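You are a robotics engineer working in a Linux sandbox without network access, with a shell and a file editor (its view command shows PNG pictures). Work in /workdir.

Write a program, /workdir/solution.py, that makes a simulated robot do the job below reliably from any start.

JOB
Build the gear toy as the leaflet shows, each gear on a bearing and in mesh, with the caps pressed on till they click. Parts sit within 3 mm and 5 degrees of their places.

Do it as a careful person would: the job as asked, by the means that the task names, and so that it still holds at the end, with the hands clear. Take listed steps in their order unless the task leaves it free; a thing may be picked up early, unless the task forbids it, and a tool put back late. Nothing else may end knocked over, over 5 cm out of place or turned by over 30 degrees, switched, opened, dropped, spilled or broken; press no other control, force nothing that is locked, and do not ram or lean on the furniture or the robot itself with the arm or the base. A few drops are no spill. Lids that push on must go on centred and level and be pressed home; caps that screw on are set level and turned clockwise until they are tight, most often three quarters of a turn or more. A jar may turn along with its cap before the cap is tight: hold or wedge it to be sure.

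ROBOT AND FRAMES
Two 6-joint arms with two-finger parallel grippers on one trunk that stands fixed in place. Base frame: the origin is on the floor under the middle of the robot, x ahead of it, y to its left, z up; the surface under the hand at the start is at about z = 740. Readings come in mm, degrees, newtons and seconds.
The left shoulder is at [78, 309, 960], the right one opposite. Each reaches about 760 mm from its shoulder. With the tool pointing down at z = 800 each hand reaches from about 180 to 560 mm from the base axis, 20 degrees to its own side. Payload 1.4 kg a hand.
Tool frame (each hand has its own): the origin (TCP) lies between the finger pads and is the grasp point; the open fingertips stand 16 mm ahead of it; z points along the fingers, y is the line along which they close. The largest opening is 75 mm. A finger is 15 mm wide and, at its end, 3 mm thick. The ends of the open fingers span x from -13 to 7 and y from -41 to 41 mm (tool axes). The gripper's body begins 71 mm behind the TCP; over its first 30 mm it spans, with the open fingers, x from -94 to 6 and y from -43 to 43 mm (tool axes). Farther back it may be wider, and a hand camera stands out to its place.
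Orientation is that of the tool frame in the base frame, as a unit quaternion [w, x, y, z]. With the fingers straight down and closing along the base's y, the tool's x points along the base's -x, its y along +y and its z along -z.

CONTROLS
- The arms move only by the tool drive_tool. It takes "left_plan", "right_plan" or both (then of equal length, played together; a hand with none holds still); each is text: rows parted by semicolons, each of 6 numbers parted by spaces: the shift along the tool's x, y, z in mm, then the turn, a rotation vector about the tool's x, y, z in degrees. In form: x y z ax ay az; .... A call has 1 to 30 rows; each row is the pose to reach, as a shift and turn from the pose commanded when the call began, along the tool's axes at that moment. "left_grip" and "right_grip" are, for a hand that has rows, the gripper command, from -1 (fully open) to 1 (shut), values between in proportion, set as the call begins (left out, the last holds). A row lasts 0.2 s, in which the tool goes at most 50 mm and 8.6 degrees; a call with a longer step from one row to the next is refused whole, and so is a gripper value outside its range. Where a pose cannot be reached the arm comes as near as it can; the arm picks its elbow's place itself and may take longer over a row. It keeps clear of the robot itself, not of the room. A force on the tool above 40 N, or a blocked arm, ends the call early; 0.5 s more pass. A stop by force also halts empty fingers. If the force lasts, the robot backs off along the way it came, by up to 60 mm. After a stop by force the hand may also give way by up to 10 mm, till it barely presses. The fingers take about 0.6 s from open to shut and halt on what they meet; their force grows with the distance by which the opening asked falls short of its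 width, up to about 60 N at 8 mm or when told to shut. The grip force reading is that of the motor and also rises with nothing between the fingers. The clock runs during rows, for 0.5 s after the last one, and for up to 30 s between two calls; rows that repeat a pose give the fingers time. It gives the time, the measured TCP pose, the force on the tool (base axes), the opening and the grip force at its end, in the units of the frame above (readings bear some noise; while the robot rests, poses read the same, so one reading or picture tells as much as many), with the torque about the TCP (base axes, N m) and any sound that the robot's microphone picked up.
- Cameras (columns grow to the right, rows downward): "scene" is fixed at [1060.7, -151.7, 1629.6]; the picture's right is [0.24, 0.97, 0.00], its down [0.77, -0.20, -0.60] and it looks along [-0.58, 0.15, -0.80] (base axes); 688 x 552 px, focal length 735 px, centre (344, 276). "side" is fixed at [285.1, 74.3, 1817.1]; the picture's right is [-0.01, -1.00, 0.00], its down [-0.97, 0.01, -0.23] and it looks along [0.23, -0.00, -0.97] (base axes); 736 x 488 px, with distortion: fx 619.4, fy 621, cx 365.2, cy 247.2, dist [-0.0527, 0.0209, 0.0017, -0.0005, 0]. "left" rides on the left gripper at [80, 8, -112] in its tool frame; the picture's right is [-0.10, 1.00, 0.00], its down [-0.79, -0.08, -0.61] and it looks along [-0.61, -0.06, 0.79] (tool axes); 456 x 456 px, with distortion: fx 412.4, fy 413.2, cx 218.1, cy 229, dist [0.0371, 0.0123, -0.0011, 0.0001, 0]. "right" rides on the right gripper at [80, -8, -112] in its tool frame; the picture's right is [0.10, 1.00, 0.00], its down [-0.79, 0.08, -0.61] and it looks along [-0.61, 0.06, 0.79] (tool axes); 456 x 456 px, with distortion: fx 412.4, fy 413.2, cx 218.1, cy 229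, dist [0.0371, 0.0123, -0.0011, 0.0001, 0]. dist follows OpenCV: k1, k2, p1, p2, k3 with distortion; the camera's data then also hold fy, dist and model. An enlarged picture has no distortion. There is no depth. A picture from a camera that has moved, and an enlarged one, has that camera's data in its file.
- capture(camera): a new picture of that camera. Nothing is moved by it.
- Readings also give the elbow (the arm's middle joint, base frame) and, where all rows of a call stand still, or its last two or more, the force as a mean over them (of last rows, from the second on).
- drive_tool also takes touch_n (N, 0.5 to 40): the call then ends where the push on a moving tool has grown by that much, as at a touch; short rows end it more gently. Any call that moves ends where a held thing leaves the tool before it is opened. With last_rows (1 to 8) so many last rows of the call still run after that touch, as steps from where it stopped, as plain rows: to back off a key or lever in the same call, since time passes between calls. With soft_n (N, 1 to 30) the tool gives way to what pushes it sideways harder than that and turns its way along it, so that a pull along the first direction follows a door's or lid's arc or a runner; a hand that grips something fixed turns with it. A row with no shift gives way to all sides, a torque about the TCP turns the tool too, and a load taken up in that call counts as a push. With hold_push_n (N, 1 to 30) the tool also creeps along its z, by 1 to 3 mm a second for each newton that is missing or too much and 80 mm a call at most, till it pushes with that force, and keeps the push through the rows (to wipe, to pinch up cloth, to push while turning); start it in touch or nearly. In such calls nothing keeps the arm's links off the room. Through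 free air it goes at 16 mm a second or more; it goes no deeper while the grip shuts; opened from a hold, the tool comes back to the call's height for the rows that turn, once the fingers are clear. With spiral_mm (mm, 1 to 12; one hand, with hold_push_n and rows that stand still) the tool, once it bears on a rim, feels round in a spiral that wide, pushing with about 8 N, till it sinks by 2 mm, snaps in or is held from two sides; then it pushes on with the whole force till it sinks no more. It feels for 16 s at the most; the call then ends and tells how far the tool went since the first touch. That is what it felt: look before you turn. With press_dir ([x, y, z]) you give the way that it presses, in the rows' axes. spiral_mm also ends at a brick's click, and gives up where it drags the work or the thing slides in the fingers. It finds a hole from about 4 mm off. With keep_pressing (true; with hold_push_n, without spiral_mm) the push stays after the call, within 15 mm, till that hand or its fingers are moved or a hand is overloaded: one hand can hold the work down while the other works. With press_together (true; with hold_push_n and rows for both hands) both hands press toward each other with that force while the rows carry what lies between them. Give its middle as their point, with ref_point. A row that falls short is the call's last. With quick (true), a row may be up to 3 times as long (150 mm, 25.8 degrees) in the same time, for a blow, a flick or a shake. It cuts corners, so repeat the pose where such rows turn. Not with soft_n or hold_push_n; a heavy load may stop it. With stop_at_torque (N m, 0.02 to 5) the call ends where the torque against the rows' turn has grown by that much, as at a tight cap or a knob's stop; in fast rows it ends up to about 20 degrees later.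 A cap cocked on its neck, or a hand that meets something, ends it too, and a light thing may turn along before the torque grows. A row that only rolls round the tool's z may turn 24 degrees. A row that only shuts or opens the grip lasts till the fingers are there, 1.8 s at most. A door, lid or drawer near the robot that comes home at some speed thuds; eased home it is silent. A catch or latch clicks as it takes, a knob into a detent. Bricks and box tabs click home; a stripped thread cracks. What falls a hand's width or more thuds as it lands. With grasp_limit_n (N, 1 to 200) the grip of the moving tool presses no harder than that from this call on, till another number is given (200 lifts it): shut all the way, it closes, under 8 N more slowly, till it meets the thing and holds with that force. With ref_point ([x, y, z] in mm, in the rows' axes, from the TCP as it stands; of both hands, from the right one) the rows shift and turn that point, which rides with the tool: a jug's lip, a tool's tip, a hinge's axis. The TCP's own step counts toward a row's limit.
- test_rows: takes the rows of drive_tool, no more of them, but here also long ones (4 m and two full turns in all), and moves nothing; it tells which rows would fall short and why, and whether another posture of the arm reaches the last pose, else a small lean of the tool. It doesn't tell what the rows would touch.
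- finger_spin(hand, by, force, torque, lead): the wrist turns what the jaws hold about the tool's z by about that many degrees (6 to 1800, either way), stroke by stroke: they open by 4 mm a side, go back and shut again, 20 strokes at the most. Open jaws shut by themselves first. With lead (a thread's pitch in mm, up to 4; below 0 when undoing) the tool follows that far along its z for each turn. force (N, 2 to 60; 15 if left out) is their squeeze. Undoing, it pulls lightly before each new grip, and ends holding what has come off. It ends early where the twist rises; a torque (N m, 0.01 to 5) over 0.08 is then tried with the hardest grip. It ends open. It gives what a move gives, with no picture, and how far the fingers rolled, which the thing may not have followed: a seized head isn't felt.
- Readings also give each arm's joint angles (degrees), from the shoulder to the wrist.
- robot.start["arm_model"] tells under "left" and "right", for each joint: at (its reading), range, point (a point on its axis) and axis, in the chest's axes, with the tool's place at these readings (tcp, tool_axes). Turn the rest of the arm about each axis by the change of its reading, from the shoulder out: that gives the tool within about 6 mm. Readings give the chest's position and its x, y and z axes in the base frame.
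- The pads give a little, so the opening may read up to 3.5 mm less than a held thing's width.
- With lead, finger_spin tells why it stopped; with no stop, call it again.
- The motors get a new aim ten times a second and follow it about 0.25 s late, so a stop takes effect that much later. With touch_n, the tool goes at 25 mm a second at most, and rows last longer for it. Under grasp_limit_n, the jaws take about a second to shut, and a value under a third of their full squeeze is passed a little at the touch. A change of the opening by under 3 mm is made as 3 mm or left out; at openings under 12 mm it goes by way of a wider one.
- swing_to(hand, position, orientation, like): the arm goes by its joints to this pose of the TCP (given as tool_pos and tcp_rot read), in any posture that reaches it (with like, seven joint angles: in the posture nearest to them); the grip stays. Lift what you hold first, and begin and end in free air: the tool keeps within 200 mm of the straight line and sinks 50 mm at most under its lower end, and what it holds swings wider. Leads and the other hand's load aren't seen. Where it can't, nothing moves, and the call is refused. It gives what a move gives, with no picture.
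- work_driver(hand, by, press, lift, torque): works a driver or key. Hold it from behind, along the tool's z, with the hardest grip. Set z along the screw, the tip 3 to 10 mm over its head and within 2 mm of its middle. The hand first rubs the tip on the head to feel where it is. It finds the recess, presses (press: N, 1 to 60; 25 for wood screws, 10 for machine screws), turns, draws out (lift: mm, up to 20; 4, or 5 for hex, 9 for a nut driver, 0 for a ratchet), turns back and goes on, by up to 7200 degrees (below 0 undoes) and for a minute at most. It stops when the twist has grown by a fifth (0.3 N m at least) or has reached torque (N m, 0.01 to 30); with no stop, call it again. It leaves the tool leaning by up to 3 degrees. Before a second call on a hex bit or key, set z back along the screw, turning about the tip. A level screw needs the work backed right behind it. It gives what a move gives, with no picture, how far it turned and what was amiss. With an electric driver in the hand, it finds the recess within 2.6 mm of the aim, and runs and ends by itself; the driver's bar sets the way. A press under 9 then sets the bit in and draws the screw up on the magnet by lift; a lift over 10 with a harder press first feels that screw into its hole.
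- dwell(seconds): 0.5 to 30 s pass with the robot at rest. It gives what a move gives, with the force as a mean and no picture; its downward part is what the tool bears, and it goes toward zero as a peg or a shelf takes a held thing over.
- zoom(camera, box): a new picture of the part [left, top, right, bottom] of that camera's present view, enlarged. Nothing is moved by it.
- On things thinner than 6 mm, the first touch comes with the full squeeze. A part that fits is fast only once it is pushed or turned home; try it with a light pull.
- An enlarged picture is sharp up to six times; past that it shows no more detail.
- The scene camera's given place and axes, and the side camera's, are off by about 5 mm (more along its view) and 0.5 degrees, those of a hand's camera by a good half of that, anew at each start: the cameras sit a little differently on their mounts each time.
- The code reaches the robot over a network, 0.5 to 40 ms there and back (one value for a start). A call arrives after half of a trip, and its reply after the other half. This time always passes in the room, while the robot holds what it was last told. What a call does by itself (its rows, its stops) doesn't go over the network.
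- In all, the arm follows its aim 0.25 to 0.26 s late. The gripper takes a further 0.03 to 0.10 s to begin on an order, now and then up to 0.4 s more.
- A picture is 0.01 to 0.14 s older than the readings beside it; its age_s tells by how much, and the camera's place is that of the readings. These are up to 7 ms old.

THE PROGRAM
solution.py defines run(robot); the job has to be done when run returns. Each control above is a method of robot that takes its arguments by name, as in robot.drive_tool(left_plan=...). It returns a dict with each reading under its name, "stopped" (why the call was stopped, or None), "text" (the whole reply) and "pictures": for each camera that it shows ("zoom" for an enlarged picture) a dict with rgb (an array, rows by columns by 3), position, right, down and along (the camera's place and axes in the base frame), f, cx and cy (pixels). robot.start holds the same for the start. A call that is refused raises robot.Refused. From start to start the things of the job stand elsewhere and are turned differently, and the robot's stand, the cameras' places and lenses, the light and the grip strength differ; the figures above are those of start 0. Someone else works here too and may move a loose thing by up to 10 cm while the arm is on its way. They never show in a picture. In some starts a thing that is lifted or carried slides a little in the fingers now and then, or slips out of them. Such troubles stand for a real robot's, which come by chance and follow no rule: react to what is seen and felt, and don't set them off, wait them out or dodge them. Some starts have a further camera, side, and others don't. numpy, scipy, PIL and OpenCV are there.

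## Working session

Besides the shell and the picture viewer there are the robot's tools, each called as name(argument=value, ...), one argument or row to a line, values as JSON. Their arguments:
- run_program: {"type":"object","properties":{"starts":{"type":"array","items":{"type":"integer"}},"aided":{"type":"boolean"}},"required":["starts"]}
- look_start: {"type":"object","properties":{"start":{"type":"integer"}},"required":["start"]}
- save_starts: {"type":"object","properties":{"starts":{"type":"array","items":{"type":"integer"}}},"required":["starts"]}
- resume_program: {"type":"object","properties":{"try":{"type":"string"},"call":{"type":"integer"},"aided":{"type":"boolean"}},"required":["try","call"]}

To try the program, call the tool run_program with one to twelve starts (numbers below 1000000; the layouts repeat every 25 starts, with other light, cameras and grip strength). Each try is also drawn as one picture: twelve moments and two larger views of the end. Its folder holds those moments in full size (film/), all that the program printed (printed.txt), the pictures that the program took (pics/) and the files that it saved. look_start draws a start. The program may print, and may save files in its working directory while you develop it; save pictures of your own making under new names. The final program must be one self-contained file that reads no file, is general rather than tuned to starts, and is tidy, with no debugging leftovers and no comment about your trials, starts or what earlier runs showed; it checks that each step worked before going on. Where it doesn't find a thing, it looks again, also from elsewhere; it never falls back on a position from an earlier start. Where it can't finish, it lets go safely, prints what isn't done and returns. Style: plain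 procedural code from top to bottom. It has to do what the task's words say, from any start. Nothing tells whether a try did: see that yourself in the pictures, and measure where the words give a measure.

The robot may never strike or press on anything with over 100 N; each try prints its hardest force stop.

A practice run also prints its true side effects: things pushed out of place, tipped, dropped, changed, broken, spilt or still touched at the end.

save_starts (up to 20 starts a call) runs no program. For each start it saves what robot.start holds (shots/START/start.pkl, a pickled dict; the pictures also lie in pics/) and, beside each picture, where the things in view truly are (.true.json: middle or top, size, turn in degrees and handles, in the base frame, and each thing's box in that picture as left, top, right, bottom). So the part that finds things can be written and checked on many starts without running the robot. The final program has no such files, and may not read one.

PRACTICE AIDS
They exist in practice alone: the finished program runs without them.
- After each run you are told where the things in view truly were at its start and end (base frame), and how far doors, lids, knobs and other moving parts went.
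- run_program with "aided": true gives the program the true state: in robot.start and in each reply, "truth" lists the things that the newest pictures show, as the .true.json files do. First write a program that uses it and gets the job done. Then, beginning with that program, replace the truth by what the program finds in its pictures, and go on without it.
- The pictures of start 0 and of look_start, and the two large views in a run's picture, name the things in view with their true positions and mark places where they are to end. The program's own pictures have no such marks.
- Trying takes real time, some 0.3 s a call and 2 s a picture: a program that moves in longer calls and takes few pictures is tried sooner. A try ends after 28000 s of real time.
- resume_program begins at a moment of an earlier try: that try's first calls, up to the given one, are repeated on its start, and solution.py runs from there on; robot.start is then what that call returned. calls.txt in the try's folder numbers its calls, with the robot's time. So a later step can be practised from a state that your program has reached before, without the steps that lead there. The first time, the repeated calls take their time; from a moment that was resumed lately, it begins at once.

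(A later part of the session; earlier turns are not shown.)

```bash
cd /workdir; cat src/d_vision.py src/e_motion.py
```

```text
# ---------------------------------------------------------------- fitting shapes to the edges in pictures

def project(view, P):
    X = (np.asarray(P, float) - view["T"][:3, 3]) @ view["T"][:3, :3]
    return X[..., :2] / np.maximum(X[..., 2:], 1.0) * view["f"] + view["centre"]


def ray(view, uv):
    d = (np.asarray(uv, float) - view["centre"]) / view["f"]
    return unit(np.concatenate([d, np.ones(d.shape[:-1] + (1,))], -1) @ view["T"][:3, :3].T)


def on_level(view, P, z):
    """The point at height z that lies on the line of sight through P."""
    eye = view["T"][:3, 3]
    return eye + (P - eye) * (z - eye[2]) / (P[2] - eye[2])


def lookup(image, uv):
    return cv2.remap(image, uv.astype(np.float32), None, cv2.INTER_LINEAR, borderMode=cv2.BORDER_CONSTANT)


def edge_field(view, blur):
    """Edges as vectors at twice their angle, in units of the picture's grain."""
    if blur not in view["fields"]:
        lab = cv2.GaussianBlur(cv2.cvtColor(view["rgb"].astype(np.float32) / 255, cv2.COLOR_RGB2Lab), (0, 0), blur)
        gx, gy = cv2.Sobel(lab, cv2.CV_32F, 1, 0, scale=1 / 8), cv2.Sobel(lab, cv2.CV_32F, 0, 1, scale=1 / 8)
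        c, s = (cv2.transform(a, np.float32([[1, 0.6, 0.6]])) for a in (gx * gx - gy * gy, 2 * gx * gy))
        size = np.sqrt(np.hypot(c, s)) + 1e-6
        grain = max(2 * float(np.percentile(size[::3, ::3], 30)), 0.5 / blur)
        view["fields"][blur] = np.dstack([c, s]) / (size * grain)[..., None]
    return view["fields"][blur]


def doubled(normal):
    return np.c_[normal[:, 0] ** 2 - normal[:, 1] ** 2, 2 * normal[:, 0] * normal[:, 1]]


def strength(view, blur, uv, normal, steps):
    """The strength of edges that run across the normals, at the given steps along them."""
    v = lookup(edge_field(view, blur), uv[:, None] + steps[None, :, None] * normal[:, None])
    return np.maximum((v * doubled(normal)[:, None]).sum(2), 0) ** 2 / (np.hypot(v[..., 0], v[..., 1]) + 1e-6)


def squash(g):
    return g * g / (g * g + 4.0)


def edge_points(shape, eye, spacing):
    """Points on a shape's edges, with their directions and weights."""
    found, lines = [], list(shape.get("lines", ()))
    for x, y, r, z, weight in shape.get("rings", ()):
        n = int(np.clip(2 * np.pi * r / spacing, 10, 100))
        a = (np.arange(n) + 0.5) * 2 * np.pi / n
        found.append(np.stack(np.broadcast_arrays(x + r * np.cos(a), y + r * np.sin(a), z, -np.sin(a), np.cos(a), 0, weight), 1))
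    for x, y, r, z0, z1, weight in shape.get("tubes", ()):
        distance = np.hypot(eye[0] - x, eye[1] - y)
        if distance > 1.5 * r:
            for a in np.arctan2(eye[1] - y, eye[0] - x) + np.array([-1, 1]) * np.arccos(r / distance):
                lines.append((*((x + r * np.cos(a), y + r * np.sin(a), z) for z in (z0, z1)), weight))
    if lines:
        p, q, weight = (np.array(column, float) for column in zip(*lines))
        length = norm(q - p, axis=1)
        n = np.clip(length / spacing, 1, 60).astype(int)
        i = np.repeat(np.arange(len(n)), n)
        t = (np.arange(n.sum()) - (np.cumsum(n) - n)[i] + 0.5) / n[i]
        found.append(np.c_[p[i] + t[:, None] * (q - p)[i], unit(q - p)[i], (weight * np.minimum(1, length / spacing))[i]])
    return np.concatenate(found)


def hidden(shape, T, grow, P, eye):
    """Which of the points P the shape, placed at T and grown by a margin, hides from the eye."""
    P, eye = apply(inv(T), P), apply(inv(T), eye)
    D = np.where(np.abs(eye - P) < 1e-6, 1e-6, eye - P)
    blocked = np.zeros(len(P), bool)
    if "solids" in shape:
        x, y, r, z0, z1 = np.array(shape["solids"], float).T[:, :, None]
        u, v = P[:, 0] - x, P[:, 1] - y
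        a, b = D[:, 0] ** 2 + D[:, 1] ** 2, u * D[:, 0] + v * D[:, 1]
        root = np.sqrt(np.maximum(b * b - a * (u * u + v * v - (r + grow) ** 2), 0))
        t0, t1 = (z0 - grow - P[:, 2]) / D[:, 2], (z1 + grow - P[:, 2]) / D[:, 2]
        enter, leave = np.maximum((-b - root) / a, np.minimum(t0, t1)), np.minimum((-b + root) / a, np.maximum(t0, t1))
        blocked |= (np.maximum(enter, 0) < np.minimum(leave, 1)).any(0)
    for planes in shape.get("hulls", ()):
        slope = planes[:, :3] @ D.T + 1e-9
        t = (grow - planes[:, :3] @ P.T - planes[:, 3:]) / slope
        blocked |= np.where(slope < 0, t, 0).max(0) < np.where(slope > 0, t, 1).min(0).clip(None, 1)
    return blocked


def in_sight(view, P, others=()):
    eye, uv = view["T"][:3, 3], project(view, P)
    seen = ((P - eye) @ view["T"][:3, 2] > 20) & (uv > 3).all(1) & (uv < np.array(view["rgb"].shape[1::-1]) - 4).all(1)
    for other in (*view["blockers"], *others):
        seen[seen] = ~hidden(*other, P[seen], eye)
    return seen


def visible_edges(view, shape, T, others=()):
    eye = view["T"][:3, 3]
    edges = edge_points(shape, apply(inv(T), eye), 5.0 * max(norm(T[:3, 3] - eye), 60) / view["f"])
    P = apply(T, edges[:, :3])
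    across = np.abs((edges[:, 3:6] @ T[:3, :3].T * unit(P - eye)).sum(1)) < 0.99
    return edges[across & in_sight(view, P, [(shape, T, -0.12), *others])]


def edges_in_picture(view, T, edges):
    P = apply(T, edges[:, :3])
    uv = project(view, P)
    along = unit(project(view, P + 0.1 * edges[:, 3:6] @ T[:3, :3].T) - uv)
    return P, uv, np.c_[-along[:, 1], along[:, 0]]


def edge_score(view, T, edges):
    """The share of the edges that the picture bears out, 0 to 1."""
    if len(edges) < 8:
        return 0.0
    blur = view["blur"]
    g = strength(view, blur, *edges_in_picture(view, T, edges)[1:], blur * np.array([-0.8, 0, 0.8, -3.5, 3.5]))
    on, off = g[:, :3].max(1), g[:, 3:].mean(1)
    return float(np.average(squash(on) * np.clip(1.5 * (1 - off / (on + 1e-6)), 0, 1), weights=edges[:, 6]))


def best_shifts(view, shape, T, reach, others=(), count=2):
    """(score, pose) of the best matches when the shape is slid across the picture by up to reach mm."""
    edges, eye = visible_edges(view, shape, T, others), view["T"][:3, 3]
    if len(edges) < 12:
        return []
    if "coarse" not in view:
        field = cv2.resize(edge_field(view, 2.4), None, fx=0.5, fy=0.5, interpolation=cv2.INTER_AREA)
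        size = norm(field, axis=2, keepdims=True) + 1e-6
        view["coarse"] = field / size * squash(size)
    pad = int(np.clip(reach * view["f"] / norm(T[:3, 3] - eye) / 2, 2, 90))
    _, uv, normal = edges_in_picture(view, T, edges)
    ij = (uv / 2 + 0.25).astype(int)
    low, high = ij.min(0), ij.max(0) + 1
    template = np.zeros((high[1] - low[1], high[0] - low[0], 2), np.float32)
    np.add.at(template, (ij[:, 1] - low[1], ij[:, 0] - low[0]), doubled(normal) * edges[:, 6:] / edges[:, 6].sum())
    field = cv2.copyMakeBorder(view["coarse"], pad, pad, pad, pad, cv2.BORDER_CONSTANT)
    scores = cv2.matchTemplate(np.ascontiguousarray(field[low[1]:high[1] + 2 * pad, low[0]:high[0] + 2 * pad]), template, cv2.TM_CCORR)
    rows, cols = np.nonzero(scores == cv2.dilate(scores, np.ones((5, 5), np.uint8)))
    middle, found = project(view, T[:3, 3]), []
    for k in np.argsort(-scores[rows, cols])[:count]:
        R = turn_between(ray(view, middle), ray(view, middle + 2 * (np.array([cols[k], rows[k]]) - pad)))
        found.append((float(scores[rows[k], cols[k]]), pose(eye + R @ (T[:3, 3] - eye), T[:3, :3])))
    return found


def match_edges(view, T, edges, width):
    """For each edge point: the distance in pixels to the nearest edge seen, its weight, and its slope by the pose."""
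    P, uv, normal = edges_in_picture(view, T, edges)
    steps = np.arange(-np.ceil(width) - 1, np.ceil(width) + 1.5)
    g = strength(view, view["blur"] if width < 5 else 1.6, uv, normal, steps)
    before, here, after = g[:, :-2], g[:, 1:-1], g[:, 2:]
    merit = ((here >= before) & (here > after)) * np.sqrt(here) * squash(here) * np.exp(-2 * (steps[1:-1] / width) ** 2)
    best = np.arange(len(g)), merit.argmax(1)
    before, here, after, found = before[best], here[best], after[best], merit[best] > 0
    miss = steps[1:-1][best[1]] + 0.5 * (before - after) / np.minimum(before - 2 * here + after, -1e-6)
    X = (P - view["T"][:3, 3]) @ view["T"][:3, :3]
    slope = np.c_[normal, -(normal * X[:, :2]).sum(1) / X[:, 2]] * (view["f"] / X[:, 2:]) @ view["T"][:3, :3].T
    return miss * found, edges[:, 6] * squash(here) * found, np.c_[slope, np.radians(np.cross(P - T[:3, 3], slope))]


def refine(views, shape, T, prior, sigma, others=(), widths=(10, 7, 5, 3, 2.5, 2)):
    """Pulls the pose T onto the edges, held to the pose prior within sigma. Returns pose, score and information."""
    info = held = np.diag(1 / np.square(sigma, dtype=float))
    for width in widths:
        edges = [visible_edges(view, shape, T, others) for view in views]
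        matches = [match_edges(view, T, e, width) for view, e in zip(views, edges) if len(e) >= 8]
        if not matches:
            return T, 0.0, held
        miss, weight, slope = (np.concatenate(column) for column in zip(*matches))
        step = np.zeros(6)
        for scale in (width / 2, width / 3, width / 4, width / 4):
            robust = weight / (1 + ((miss - slope @ step) / scale) ** 2) ** 2 / max(width / 2, 1) ** 2
            info = slope.T @ (slope * robust[:, None]) + held
            step = np.linalg.solve(info, slope.T @ (robust * miss) + held @ offset(prior, T))
        T = nudged(T, step)
    return T, float(np.average([edge_score(v, T, e) for v, e in zip(views, edges)], weights=[len(e) + 1e-6 for e in edges])), info


def search(view, shape, guesses, reach, sigma, others=(), tries=3, widths=(10, 7, 5, 3, 2.5, 2)):
    """The best fit that starts from any of the guessed poses, each slid by up to reach mm."""
    starts = sorted((s for T in guesses for s in best_shifts(view, shape, T, reach, others, max(1, tries // len(guesses)))), key=lambda s: -s[0])
    fits = [refine([view], shape, T, T, sigma, others, widths) for _, T in starts[:tries]]
    return max(fits, key=lambda fit: fit[1], default=(guesses[0], 0.0, np.eye(6)))


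# ---------------------------------------------------------------- moving the arms and taking pictures

DEAD_BAND = np.array([0.05, 0.22, 0.25, 0.35, 0.3, 0.3])


class Trouble(Exception):
    """A step did not work out."""


def camera_pose(picture):
    axes = np.array([picture["right"], picture["down"], picture["along"]], float).T
    return pose(picture["position"], Rotation.from_matrix(axes).as_matrix())


def listen(arm, reply):
    arm["clicked"] = arm.get("clicked") or "snap" in reply["text"] or "click" in reply["text"]
    return reply


def take_readings(arm, reply):
    hand = arm["hand"]
    arm["read"] = pose(reply[hand + "_tool_pos"], Rotation.from_quat(np.roll(reply[hand + "_tcp_rot"], -1)).as_matrix())
    arm["tool"] = truly(arm, arm["read"])
    arm["width"], arm["force"] = reply[hand + "_grip_width"], np.array(reply[hand + "_force"], float)
    return listen(arm, reply)


def set_up_arm(robot, hand):
    arm = arm_from_model(robot.start, hand)
    picture = robot.start["pictures"][hand]
    arm.update(robot=robot, side=np.sign(arm["foot"][1]), error=np.zeros(9), trim=np.zeros(3), held=None, shots=1, sightings=[], mishaps=[],
               lens=dict(f=picture["f"], centre=np.array([picture["cx"], picture["cy"]]), size=np.array(picture["rgb"].shape[1::-1])))
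    take_readings(arm, robot.start)
    arm["aim"] = arm["read"]
    arm["mount"] = arm["finger_mount"] = arm["given_mount"] = inv(arm["read"]) @ camera_pose(picture)
    return arm


def rest(arm, seconds=0.5):
    return take_readings(arm, arm["robot"].dwell(seconds=seconds))


def swing(arm, T):
    """A free move by the joints."""
    aim = as_read(arm, T)
    try:
        reply = arm["robot"].swing_to(hand=arm["hand"], position=aim[:3, 3].tolist(),
                                      orientation=np.roll(Rotation.from_matrix(aim[:3, :3]).as_quat(), 1).tolist())
    except arm["robot"].Refused as refusal:
        raise Trouble("the %s arm cannot swing there (%s)" % (arm["hand"], refusal))
    take_readings(arm, reply)
    arm["aim"] = arm["read"] if reply["stopped"] else aim
    if reply["stopped"]:
        raise Trouble("the %s arm was stopped: %s" % (arm["hand"], reply["stopped"]))
    rest(arm, 1.5)


def drive(arm, aims, speed, **options):
    """Sends the arm's aim along straight lines through the given poses (as read), at speed mm/s.

    It goes slower where the elbow is nearly straight, since quick bending there throws the readings off."""
    rows, last = [], arm["aim"]
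    for aim in aims:
        steps = offset(aim, last) * np.linspace(0, 1, 401)[:, None]
        q = bent(arm, inverse(arm, pose(last[:3, 3] + steps[:, :3], turn(steps[:, 3:]) @ last[:3, :3]))[0], 11)
        pace = max(norm(steps[1, :3]) / (0.2 * speed), norm(steps[1, 3:]) / np.clip(0.1 * speed, 2, 7), 1e-6)
        clock = np.cumsum(np.maximum(np.abs(np.diff(550 / q[:, 2])), pace))
        rows += list(q[1:][np.searchsorted(clock, np.linspace(0, clock[-1], int(np.ceil(clock[-1])) + 1)[1:])])
        last = aim
    rows = forward(arm, np.array(rows))
    for first in range(0, len(rows), 30):
        moves = inv(arm["aim"]) @ rows[first:first + 30]
        plan = ";".join(" ".join("%.3f" % v for v in row) for row in offset(moves, np.eye(4)))
        try:
            reply = take_readings(arm, arm["robot"].drive_tool(**{arm["hand"] + "_plan": plan}, **options))
        except arm["robot"].Refused as refusal:
            raise Trouble("the %s arm refuses the move (%s)" % (arm["hand"], refusal))
        if reply["stopped"] or "out of reach" in reply["text"]:
            arm["aim"] = arm["read"]
            break
        arm["aim"] = arm["aim"] @ moves[-1]
    return reply


def aim_for(arm, T):
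    """The aim with which the tool comes to rest at the true pose T, allowing for the joints' friction and sag."""
    q, now = inverse(arm, as_read(arm, T))[0], inverse(arm, arm["read"])[0]
    return shifted(forward(arm, q + DEAD_BAND * np.clip((q - now) / 0.25, -1, 1)), arm["trim"])


def move(arm, path, speed=120.0, within=12.0, **options):
    """Moves the tool through true poses in free air, and on toward the last till it is within so many mm."""
    *path, T = np.array(path, float).reshape(-1, 4, 4)
    for _ in range(4):
        reply = drive(arm, [shifted(as_read(arm, step), arm["trim"]) for step in path] + [aim_for(arm, T)], speed, **options)
        path, miss = [], (T - arm["tool"])[:3, 3]
        if reply["stopped"] or norm(miss) > 25:
            break
        if norm(miss * (1, 1, 0.6)) < within:
            return
        arm["trim"] = np.clip(arm["trim"] + miss * (0.7 if norm(miss) > 3 else 0.25), -15, 15)
    if reply["stopped"] or norm(miss) > max(within, 5):
        arm["trim"] = np.zeros(3)
        raise Trouble("the %s arm did not get where it was sent (%s)" % (arm["hand"], reply["stopped"] or "%.0f mm short" % norm(miss)))


def grip_option(arm, width):
    return {arm["hand"] + "_grip": float(np.clip(1 - width / 37.5, -1, 1))}


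def set_fingers(arm, width, **options):
    return drive(arm, [arm["aim"]], 50, **grip_option(arm, width), **options)


def place_view(arm, view):
    """Gives a picture its true camera pose, and the hand as something that blocks its sight."""
    view["tool"] = truly(arm, view["read"])
    view["T"], view["blockers"] = view["tool"] @ arm["mount"], [(hand_shape(view["width"]), view["tool"], 0.5)]
    return view


def picture(arm, middle=None, half=0.0):
    """The hand camera's whole view, or the part within half mm of the point middle, enlarged.

    The camera's given place is the freshest reading of the tool's pose; the offset between the two is kept as a running mean."""
    lens = arm["lens"]
    corners = np.r_[0, 0, lens["size"]]
    if middle is not None:
        camera = dict(lens, T=arm["tool"] @ arm["mount"])
        side = np.clip(half * lens["f"] / norm(middle - camera["T"][:3, 3]), lens["size"][0] / 12, lens["size"].min() / 2)
        uv = np.clip(project(camera, middle), side, lens["size"] - side)
        corners = np.r_[uv - side, uv + side]
    shot = listen(arm, arm["robot"].zoom(camera=arm["hand"], box=[int(v) for v in corners]))["pictures"]["zoom"]
    arm["shots"] += 1
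    change = np.clip(offset(inv(arm["read"]) @ camera_pose(shot), arm["given_mount"]), -1.5, 1.5)
    arm["given_mount"] = nudged(arm["given_mount"], change / min(arm["shots"], 20))
    view = place_view(arm, dict(rgb=np.ascontiguousarray(shot["rgb"]), f=float(shot["f"]), centre=np.array([shot["cx"], shot["cy"]]) - 0.5,
                                read=camera_pose(shot) @ inv(arm["given_mount"]), width=arm["width"], fields={}, blur=0.9))
    arm["read"], arm["tool"] = view["read"], view["tool"]
    return view


def parking(cell, arm):
    return pose(arm["foot"] * (1, 1, 0) + (200, arm["side"] * 130, cell["table"] + 250), facing(0, 0))


def take_over(cell, arm):
    """Sends the other arm out of the way."""
    other = cell["arms"]["left" if arm["hand"] == "right" else "right"]
    if norm(offset(other["tool"], parking(cell, other))[:3]) > 40:
        if "mat" in cell:
            travel(cell, other, parking(cell, other))
        else:
            swing(other, parking(cell, other))
```

```bash
cd /workdir; cat src/f_calibrate.py src/g_survey.py
```

```text
# ---------------------------------------------------------------- finding the base and calibrating on it

GRID_ORIGIN, GRID_SIZE = np.array([120.0, -660.0]), (720, 1320)


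def top_down(view, z, scale):
    """The picture laid onto the level z (rows along x, columns along y, scale mm a cell), and where it is valid."""
    x, y = (GRID_ORIGIN[k] + np.arange(0, GRID_SIZE[k], scale) for k in (0, 1))
    P = np.stack(np.broadcast_arrays(x[:, None], y[None, :], z), -1)
    coarse = P[::4, ::4]
    valid = in_sight(view, coarse.reshape(-1, 3)).reshape(coarse.shape[:2]).astype(np.uint8)
    valid = cv2.erode(valid, np.ones((2, 2), np.uint8), anchor=(0, 0)).repeat(4, 0).repeat(4, 1)[:len(x), :len(y)]
    return lookup(view["rgb"], project(view, P)), valid > 0


def guess_base(view, z):
    """Poses at which the dark plate could lie in this picture."""
    image, valid = top_down(view, z + PLATE_TOP, 4)
    grey = image.max(2).astype(np.float32)
    dark = np.where(grey < 0.5 * np.percentile(grey[valid], 70), 1.0, -1.0).astype(np.float32) * valid
    found = []
    for yaw in range(0, 180, 6):
        outline = PLATE @ euler("Z", yaw)[:2, :2].T
        template = np.zeros((81, 81), np.float32)
        for grow, value in ((1.25, -1), (1.0, 1)):
            cv2.fillConvexPoly(template, np.int32(np.round(40 + outline[:, ::-1] * grow / 4)), value)
        fit = cv2.filter2D(dark, -1, template, borderType=cv2.BORDER_CONSTANT) - cv2.filter2D(np.maximum(-dark, 0), -1, np.abs(template), borderType=cv2.BORDER_CONSTANT)
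        _, score, _, (col, row) = cv2.minMaxLoc(fit)
        found.append((score, yaw, np.r_[GRID_ORIGIN + 4 * np.array([row, col]), z]))
    return [pose(p, euler("Z", yaw + flip)) for _, yaw, p in sorted(found, key=lambda f: -f[0])[:3] for flip in (0, 180)]


def fit_base_from_afar(view, guesses, reach, shape=BASE_SHAPE, others=()):
    return search(view, shape, guesses, reach, (25, 25, 25, 5, 5, 5), others, tries=6, widths=(16, 12, 10, 7, 5, 3, 2.5, 2))


def look_from(cell, arm, T):
    """A picture from the pose T, or None if the arm finds no way there."""
    take_over(cell, arm)
    try:
        swing(arm, T)
    except Trouble:
        return None
    return picture(arm)


def spot_base(cell, view):
    """The fit of the base where it is expected or else where a dark plate shows, or None."""
    for anywhere in (False, True)["base" not in cell:]:
        fit = fit_base_from_afar(view, guess_base(view, cell["table"] + MAT_THICKNESS) if anywhere else [cell["base"]], 30)
        if fit[1] > 0.5 and len(visible_edges(view, BASE_SHAPE, fit[0])) > 120:
            return fit
    return None


def find_base(cell):
    """Looks over the table with either hand till the base shows."""
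    for x, y in ((330, 60), (330, 200), (400, 40), (260, 100), (330, 340)):
        for arm in cell["arms"].values():
            view = look_from(cell, arm, pose((x, arm["side"] * y, cell["table"] + 260), facing(0, 5)))
            fit = view and spot_base(cell, view)
            if fit:
                cell["base"] = fit[0]
                return
    raise Trouble("the toy's base is not to be seen")


def fit_mount(arm, views):
    """Moves the camera on its mount till the fingers appear where the pictures show them."""
    rgb = np.mean([view["rgb"] for view in views], 0).astype(np.uint8)
    view = dict(views[0], rgb=rgb, T=arm["given_mount"], blockers=[], fields={})
    view.pop("coarse", None)
    T, score, _ = search(view, finger_outline(view["width"]), [np.eye(4)], 9, (10, 10, 10, 0.01, 0.01, 0.01))
    if score > 0.6:
        arm["finger_mount"] = shifted(arm["given_mount"], -T[:3, 3])
    return score > 0.6


def base_seen(arm, sighting):
    return truly(arm, sighting["read"]) @ arm["mount"] @ sighting["seen"]


def learn_from(cell, arm, view):
    """Adds a sighting of the base and finds the offsets of the joints with which all sightings put it at one level place."""
    fit = spot_base(cell, view)
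    if not fit:
        return
    spread = inv(fit[2]) + np.diag([1.0, 1.0, 1.0, 0.25, 0.25, 0.25]) ** 2
    arm["sightings"].append(dict(read=view["read"], seen=inv(view["T"]) @ fit[0], weight=np.linalg.cholesky(inv(spread)).T))
    arms, start = list(cell["arms"].values()), cell["base"]

    def unpack(x):
        for arm, values in zip(arms, x[4:].reshape(2, 12)):
            arm["error"], arm["mount"] = values[:9], pose(R=turn(values[9:])) @ arm["finger_mount"]
        return pose(start[:3, 3] + x[:3], euler("Z", heading(start[:3, 0]) + x[3]))

    def misses(x):
        base = unpack(x)
        rows = [sighting["weight"] @ offset(base_seen(arm, sighting), base) for arm in arms for sighting in arm["sightings"]]
        return np.r_[np.concatenate(rows), x[4:] / np.tile([1, 1.5, 2, 4, 4, 4, 15, 15, 15, 0.3, 0.3, 0.3], 2), (base[2, 3] - cell["table"] - MAT_THICKNESS) / 6]

    cell["base"] = unpack(least_squares(misses, np.r_[np.zeros(4), arms[0]["error"], np.zeros(3), arms[1]["error"], np.zeros(3)], loss="soft_l1").x)


def calibration_poses(cell, arm, count):
    """Poses that look at the base from safe heights, as unlike each other in the joints as can be."""
    target = apply(cell["base"], (0, 0, 30))
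    toward = heading(target - arm["foot"])
    yaw, pitch, roll, distance = (a.ravel() for a in np.meshgrid(toward + np.arange(-75, 76, 15), np.arange(-10, 46, 5), (-30, 0, 30), (280, 340, 400)))
    R = facing(yaw, pitch, roll)
    poses = pose(target - (R @ (arm["mount"] @ np.r_[0, -0.22, 0.97, 0])[:3]) * distance[:, None] - R @ arm["mount"][:3, 3], R)
    q, margin = inverse(arm, poses)[0], reach_margin(arm, poses)
    lowest = apply(poses, hand_points(75))[..., 2].min(1)
    good = (margin > 16) & (lowest > cell["table"] + 165) & (poses[:, 1, 3] * arm["side"] > -90) & (poses[:, 0, 3] > 260) & (poses[:, 0, 3] < 620)
    q, chosen = q[good], [inverse(arm, arm["tool"])[0]]
    for _ in range(min(count, len(q))):
        k = norm(q[:, None] - np.array(chosen), axis=2).min(1).argmax()
        chosen.append(q[k])
    tour = [chosen.pop(0)]
    while chosen:
        tour.append(chosen.pop(int(norm(np.array(chosen) - tour[-1], axis=1).argmin())))
    return forward(arm, np.array(tour))[1:]


def calibrate(cell, arm):
    """Learns how the hand's camera sits and how far the joints' readings are off."""
    views, mounted = [], False
    for T in calibration_poses(cell, arm, 8):
        view = look_from(cell, arm, T)
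        if view:
            views.append(view)
            mounted = fit_mount(arm, views)
            learn_from(cell, arm, view)
    if len(arm["sightings"]) < 4 or not mounted:
        raise Trouble("the %s hand's camera could not be calibrated" % arm["hand"])
# ---------------------------------------------------------------- finding the mat and the loose parts

LIKELY, SURE = 0.4, 0.55
HUES = np.array([357.0, 18.0, 46.0, 138.0, 220.0])


def cells(P, scale):
    """Grid cells (column, row) of points."""
    return np.int32(np.round((np.asarray(P)[..., :2] - GRID_ORIGIN)[..., ::-1] / scale))


def corners_of(size):
    return np.array([(1, 1), (-1, 1), (-1, -1), (1, -1)]) * size / 2


def find_mat(cell, views):
    """The outline of the grey mat on the warm table."""
    votes = 0
    for view in views:
        image, valid = top_down(view, cell["table"] + MAT_THICKNESS, 2)
        red, blue = image[..., 0] + 1.0, image[..., 2] + 1.0
        warmth = (red - blue) / (red + blue)
        valid &= image.max(2) > 70
        low, high = np.percentile(warmth[valid], (15, 85))
        votes = votes + valid * np.sign(low + 0.4 * (high - low) - warmth) * (high - low > 0.06)
    votes, found = np.clip(votes, -1, 1).astype(np.float32), []
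    for yaw in np.arange(-6, 6.1, 0.5):
        template = np.zeros((261, 441), np.float32)
        for grow, value in ((24, -1), (0, 1), (-24, 0.1)):
            outline = corners_of(MAT_SIZE + grow) @ euler("Z", yaw)[:2, :2].T
            cv2.fillConvexPoly(template, np.int32(np.round(16 * ((220, 130) + outline[:, ::-1] / 2))), value, shift=4)
        _, score, _, (col, row) = cv2.minMaxLoc(cv2.filter2D(votes, -1, template, borderType=cv2.BORDER_CONSTANT))
        found.append((score, yaw, row, col))
    _, yaw, row, col = max(found)
    cell["mat"] = pose(np.r_[GRID_ORIGIN + (2 * row, 2 * col), cell["table"] + MAT_THICKNESS], euler("Z", yaw))


def colour_classes(rgb, least=(0.5, 0.52, 0.52, 0.4, 0.5)):
    """For each pixel the number of the toy colour nearest in hue, or -1 where it is dark or has less than the least saturation."""
    hue, saturation, value = np.moveaxis(cv2.cvtColor(np.float32(rgb) / 255, cv2.COLOR_RGB2HSV), -1, 0)
    miss = np.abs(wrap(hue[..., None] - HUES))
    nearest = miss.argmin(-1)
    return np.where((saturation > np.take(least, nearest)) & (value > 0.15) & (miss.min(-1) < 30), nearest, -1)


def over(T, size, P, slack=0.0):
    """Whether points are over the rectangle of this size that lies at T."""
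    return (np.abs(apply(inv(T), P)[..., :2]) < size / 2 + slack).all(-1)


def wheel_tops(cell):
    return np.array([apply(cell["base"] @ part["seat"], (0, 0, -5)) for part in cell["fitted"] if part["sort"] == "gear"]).reshape(-1, 3)


def floor_at(cell, P, z=None):
    """The height of the table, mat or plate under P. The height z at which a thing was seen to rest decides near an edge,
    and whether it lies on a fitted gear."""
    floor = cell["table"]
    for T, size, step in ((cell["mat"], MAT_SIZE, MAT_THICKNESS), (cell["base"], PLATE_SIZE, PLATE_TOP)):
        floor = floor + step * over(T, size, P, 0 if z is None else 18 * np.clip((z - floor) / step, 0, 1) - 1)
    for wheel in wheel_tops(cell) if z is not None else ():
        if abs(z - wheel[2]) < STEP / 2 and norm((P - wheel)[:2]) < 36:
            floor = wheel[2]
    return floor


def toy_blockers(cell, grow, plate=True):
    shape = toy_shape(cell["fitted"])
    return [(shape if plate else dict(solids=shape["solids"]), cell["base"], grow)]


def blockers_near(cell, P):
    """The loose parts, the toy and the mat, where they could hide something at P."""
    found = [(dict(solids=other["bulk"]), other["T"], 0.5) for other in cell["loose"] if other["radius"] + 6 < norm((other["T"][:3, 3] - P)[:2]) < 130]
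    if norm(cell["base"][:3, 3] - P) < 280:
        found += toy_blockers(cell, 1.0, plate=not over(cell["base"], PLATE_SIZE, P))
    if not over(cell["mat"], MAT_SIZE, P, -5):
        found.append((MAT_SHAPE, cell["mat"], -1.0))
    return found


def roundness(image, radius):
    """For each cell: the share of a circle round it along which the image has an edge."""
    field = edge_field(dict(rgb=image, fields={}), 0.9)
    size = norm(field, axis=2, keepdims=True) + 1e-6
    field = field / size * squash(size)
    u, v = np.meshgrid(*[np.arange(-14.0, 15.0)] * 2)
    ring, angle = np.exp(-(np.hypot(u, v) - radius) ** 2), 2 * np.arctan2(v, u)
    return sum(cv2.filter2D(field[..., k], -1, np.float32(ring * wave(angle) / ring.sum())) for k, wave in enumerate((np.cos, np.sin)))


def spots(cell, view):
    """Places where something coloured or round shows, each with the kinds of part that it could be."""
    level = cell["table"] + 18
    image, valid = top_down(dict(view, blockers=view["blockers"] + toy_blockers(cell, 2.5, plate=cell["pegs"] is None)), level, 1)
    nearest = distance_transform_edt(~valid[::3, ::3], return_distances=False, return_indices=True)
    ground = cv2.medianBlur(image[::3, ::3][nearest[0], nearest[1]], 41).repeat(3, 0).repeat(3, 1)
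    lab, ground = (cv2.cvtColor(np.float32(a) / 255, cv2.COLOR_RGB2Lab) for a in (cv2.blur(image, (3, 3)), ground))
    classes, found = np.where(valid & (norm(lab - ground, axis=2) > 18), colour_classes(image), -1), []
    for k, colour in enumerate(COLOURS):
        mask = cv2.morphologyEx(np.uint8(classes == k), cv2.MORPH_CLOSE, np.ones((3, 3), np.uint8))
        _, _, stats, middles = cv2.connectedComponentsWithStats(cv2.morphologyEx(mask, cv2.MORPH_OPEN, np.ones((5, 5), np.uint8)))
        for area, (col, row) in zip(stats[1:, cv2.CC_STAT_AREA], middles[1:]):
            names = [colour + " gear"] * int(area > 1100) + [colour + " spacer"] * int(k > 0 and area < 1700) + ["bearing"] * int(k == 4 and area < 400)
            if names and 70 < area < 6000:
                found.append((area, row, col, names))
    score = np.maximum(roundness(image, 8.5), roundness(image, 10.5)) * valid
    for row, col in zip(*np.nonzero((score > 0.66) & (score == cv2.dilate(score, np.ones((21, 21), np.uint8))))):
        found.append((score[row, col], row, col, ["cap", "bearing"]))
    found = [(np.r_[GRID_ORIGIN + (row, col), level], names) for _, row, col, names in sorted(found, key=lambda f: -f[0])]
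    return [(P, names) for P, names in found if apply(inv(cell["mat"]), P)[0] < MAT_SIZE[0] / 2 + 40]


def spots_on_gears(cell, view):
    """The palest places on the fitted gears, where a cap may have fallen."""
    P = (wheel_tops(cell)[:, None] + euler("Z", np.arange(0, 360, 24)) @ (23, 0, 8)).reshape(-1, 3)
    if "cap" not in missing(cell) or not in_sight(view, P).any():
        return []
    P = P[in_sight(view, P, toy_blockers(cell, 4.0))]
    paleness = lookup(cv2.blur(view["rgb"], (7, 7)), project(view, np.r_[P, P[:0], [UP]])[None])[0, :-1].min(1)
    return [(P[k], ["cap"]) for k in np.argsort(paleness)[::-1][:2]]


def half_height(kind, axis):
    """How far a part whose axis points this way reaches below its middle."""
    rise = np.abs(axis[..., 2])
    return kind["height"] / 2 * rise + kind["radius"] * np.sqrt(np.maximum(1 - rise ** 2, 0))


def peg_under(cell, kind, P, axis):
    """The bearings come on pegs, which hold them so many mm above the mat."""
    on_peg = cell["pegs"] is None or any(norm((P - peg)[:2]) < 16 for peg in cell["pegs"])
    return 8.0 * (kind["sort"] == "bearing" and abs(axis[2]) > 0.9 and on_peg)


def resting_height(cell, kind, P, R):
    """The height of the middle of a part that rests near P, turned by R. A tilted gear leans on an edge."""
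    above = half_height(kind, R[:, 2]) + peg_under(cell, kind, P, R[:, 2])
    if kind["sort"] == "gear" and abs(R[2, 2]) < 0.996:
        return floor_at(cell, P + euler("Z", np.arange(0, 360, 45)) @ (30, 0, 0)).min() + above
    return floor_at(cell, P, P[2] - above) + above


def grounded(cell, view, kind, T):
    """T moved along the line of sight toward where the part would rest. In near or flat views its size tells more than that."""
    P, R, line = T[:3, 3], T[:3, :3], T[:3, 3] - view["T"][:3, 3]
    half = half_height(kind, R[:, 2])
    floor = floor_at(cell, P, P[2] - half)
    below = on_level(view, P, half + (floor if floor in wheel_tops(cell)[:, 2] else cell["table"] + MAT_THICKNESS / 2))
    trust = (line[2] * norm(line) / 50000) ** 2
    share = trust / (1 + trust)
    return shifted(T, share * (on_level(view, P, resting_height(cell, kind, P + share * (below - P), R)) - P))


def settled(cell, kind, T):
    return pose((*T[:2, 3], resting_height(cell, kind, T[:3, 3], T[:3, :3])), T[:3, :3])


def likeness(view, kind, T, others):
    """How well the colours where the part would show, and round it, agree with its kind and its way up, 0 to 1."""
    def sample(radius, z, T=T):
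        P = apply(T, euler("Z", np.arange(0, 360, 20)) @ (radius, 0, z))
        P = P[in_sight(view, P, others)]
        return lookup(view["rgb"], project(view, P)[None]).astype(float) if len(P) else np.zeros((1, 1, 3))

    to_eye = unit(view["T"][:3, 3] - T[:3, 3])
    end, end_shows = np.sign(to_eye @ T[:3, 2]) * kind["height"] / 2, abs(to_eye @ T[:3, 2])
    if kind["sort"] == "bearing":
        seal = sample(7.4, end)
        return (np.mean(seal[..., 2] > 1.25 * seal[..., 0] + 5) if end_shows > 0.35 else 0.8) * np.mean(colour_classes(sample(10, end)) < 0)
    if kind["sort"] == "cap":
        face = sample(5.8, end) if end_shows > 0.5 else np.hstack([sample(6.5, z) for z in (-4.5, -2, 3.5)])
        pale = np.mean((face.min(2) > 0.72 * face.max(2)) & (face.max(2) > 0.4 * np.percentile(view["rgb"].max(2), 80)))
        in_hands_shade = norm(view["T"][:3, 3] - T[:3, 3]) < 230
        return max(pale ** 3, 0.8 * in_hands_shade) * (0.7 if end_shows > 0.7 and (sample(1.5, end).mean() < 0.8 * face.mean()) != (end < 0) else 1.0)
    rings = [(21, -5), (23, -9)] if kind["sort"] == "gear" else [(6, 0.75 * end), (6, 0), (6, -0.75 * end)]
    least = (0.2, 0.3, 0.3, 0.2, 0.3) if kind["sort"] == "gear" else (0.3, 0.5, 0.5, 0.25, 0.4)
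    own = colour_classes(np.hstack([sample(*ring) for ring in rings]), least) == COLOURS.index(kind["colour"])
    around = sample(np.hypot(kind["radius"], kind["height"] / 2) + 4, 0, pose(T[:3, 3], turn_between(UP, to_eye)))
    return min(own.mean() / 0.6, 1.0) * min(1.2 - 1.5 * np.mean(colour_classes(around) == COLOURS.index(kind["colour"])), 1.0)


def turn_gear(view, kind, T, sigma, others):
    """Of the turns at which a gear's wheel looks the same, the one at which its pinion or handle fits too."""
    turns = T @ pose(R=euler("Z", np.arange(22 if kind["crank"] else 11) * WHEEL_PITCH))
    T = max(turns, key=lambda T: edge_score(view, T, visible_edges(view, kind["shape"], T, others)))
    return refine([view], kind["shape"], T, T, sigma, others, (4, 3, 2.5, 2))


def fit_loose(cell, view, kind, P, others):
    """The best of the ways in which a part of this kind could rest near P: (merit, pose)."""
    ways = [([np.eye(3)], (10, 10, 4, 3, 3, 0.1))]
    if kind["sort"] == "gear":
        tilts = [np.eye(3)]
        if np.ptp(floor_at(cell, P + euler("Z", np.arange(0, 360, 45)) @ (45, 0, 0))):
            tilts += [cell["mat"][:3, :3] @ turn(v) for v in ((13, 0, 0), (-13, 0, 0), (0, 13, 0), (0, -13, 0))]
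        ways = [(tilt @ euler("Z", np.arange(4) * WHEEL_PITCH / 4), (10, 10, 5, 6, 6, 6)) for tilt in tilts]
    elif kind["sort"] == "spacer" or (kind["sort"] == "bearing" and not peg_under(cell, kind, P, UP)):
        ways += [(euler("ZY", np.arange(0, 180, 12), 90), (10, 10, 4, 5, 5, 10))]
    elif kind["sort"] == "cap":
        ways += [([euler("X", 180)], ways[0][1]), (euler("ZY", np.arange(0, 360, 20), 90), (10, 10, 4, 5, 5, 10))]
    fits = []
    for turns, sigma in ways:
        shape = WHEEL_SHAPE if kind["sort"] == "gear" else kind["shape"]
        guesses = [grounded(cell, view, kind, pose(P, R)) for R in turns]
        T = grounded(cell, view, kind, search(view, shape, guesses, 10 + kind["radius"] / 2, sigma, others, 2 + len(turns) // 6)[0])
        depths = [shifted(T, unit(T[:3, 3] - view["T"][:3, 3]) * farther) for farther in (0, -8, 8)]
        T, score, _ = max((refine([view], shape, T, T, sigma, others, (8, 5, 3, 2.5, 2)) for T in depths), key=lambda fit: fit[1])
        if kind["sort"] == "gear":
            T, score, _ = turn_gear(view, kind, T, sigma, others)
            score *= 1.2
        shown = len(visible_edges(view, shape, T, others)) / max(len(visible_edges(dict(view, blockers=[]), shape, T)), 1)
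        merit, T = score * likeness(view, kind, T, others) * min(1.0, shown / 0.7), grounded(cell, view, kind, T)
        fits.append((merit / (1 + ((T - settled(cell, kind, T))[2, 3] / 11) ** 4), T))
    return max(fits, key=lambda fit: fit[0])


def identify(cell, view, P, names):
    others = blockers_near(cell, P)
    (merit, T), name = max(((fit_loose(cell, view, KINDS[name], P, others), name) for name in names), key=lambda fit: fit[0][0])
    return dict(KINDS[name], T=settled(cell, KINDS[name], T), merit=merit, moves=0, looks=0)


def take_stock(cell, arm):
    """Adds to the list of loose parts those that the hand's camera sees from where it is."""
    view = picture(arm)
    eye = view["T"][:3, 3]
    for P, names in spots(cell, view) + spots_on_gears(cell, view):
        behind = (eye + 1.2 * (P - eye))[None]
        if any(hidden(dict(solids=part["bulk"]), part["T"], 3.0, behind, eye)[0] for part in cell["loose"] if part["merit"] > SURE):
            continue
        part = identify(cell, picture(arm, P, 50 if "gear" in names[0] else 38), P, names)
        rivals = [other for other in cell["loose"] if norm(other["T"][:3, 3] - part["T"][:3, 3]) < 22 or (part["colour"] and other["name"] == part["name"])]
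        used = part["colour"] and any(other["name"] == part["name"] for other in cell["fitted"])
        doubted = any(norm((P - part["T"][:3, 3])[:2]) < 25 for P in cell["phantoms"])
        if not used and part["merit"] > max([SURE if doubted else LIKELY] + [other["merit"] for other in rivals]):
            cell["loose"] = [other for other in cell["loose"] if not any(other is rival for rival in rivals)] + [part]


def lookouts(cell, x, ys):
    """Arms and poses from which the camera looks over the table, starting at the given places."""
    found = []
    for y in ys:
        arm = cell["arms"]["left" if y > 0 else "right"]
        poses = pose((x, y, cell["table"] + 250), facing(0, np.arange(5, 40, 5)))
        found += [(arm, T) for T in poses[reach_margin(arm, poses) > 6][:1]]
    return found


def missing(cell, merit=LIKELY):
    known = [part["name"] for part in cell["fitted"] + [part for part in cell["loose"] if part["merit"] > merit]]
    return [name for name, kind in KINDS.items() if known.count(name) < (1 if kind["colour"] else 5)]


def find_ground(cell):
    """Calibrates both hands and finds the table's height and the mat in their pictures."""
    for arm in cell["arms"].values():
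        arm["sightings"], arm["error"] = [], np.zeros(9)
    find_base(cell)
    for arm in cell["arms"].values():
        calibrate(cell, arm)
    views = []
    for arm, T in lookouts(cell, 320, (40, 200, 400, -40, -200, -400)):
        view = look_from(cell, arm, T)
        if view:
            learn_from(cell, arm, view)
            views.append((arm, view))
    misses = [offset(base_seen(arm, sighting), cell["base"])[:3] for arm in cell["arms"].values() for sighting in arm["sightings"]]
    if np.sort(norm(misses, axis=1))[-2] > 12:
        raise Trouble("the base was moved while the hands looked at it")
    cell["table"] = cell["base"][2, 3] - MAT_THICKNESS
    find_mat(cell, [place_view(arm, view) for arm, view in views])


def survey(cell, near=None):
    """Looks over the table till all parts are known, first round the point near if one is given."""
    places = lookouts(cell, 320, (-420, -250, -80, 80, 250, 420)) + lookouts(cell, 230, (335, 165, -165, -335))
    places += lookouts(cell, 400, (-500, -335, -165, -1, 165, 335, 500))
    if near is not None:
        places.sort(key=lambda place: norm(place[1][:2, 3] + (140, 0) - near[:2]))
    for count, (arm, T) in enumerate(places):
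        if not missing(cell) if near is not None else count >= 6 and not missing(cell, SURE):
            break
        take_over(cell, arm)
        travel(cell, arm, T, 75.0)
        take_stock(cell, arm)
```

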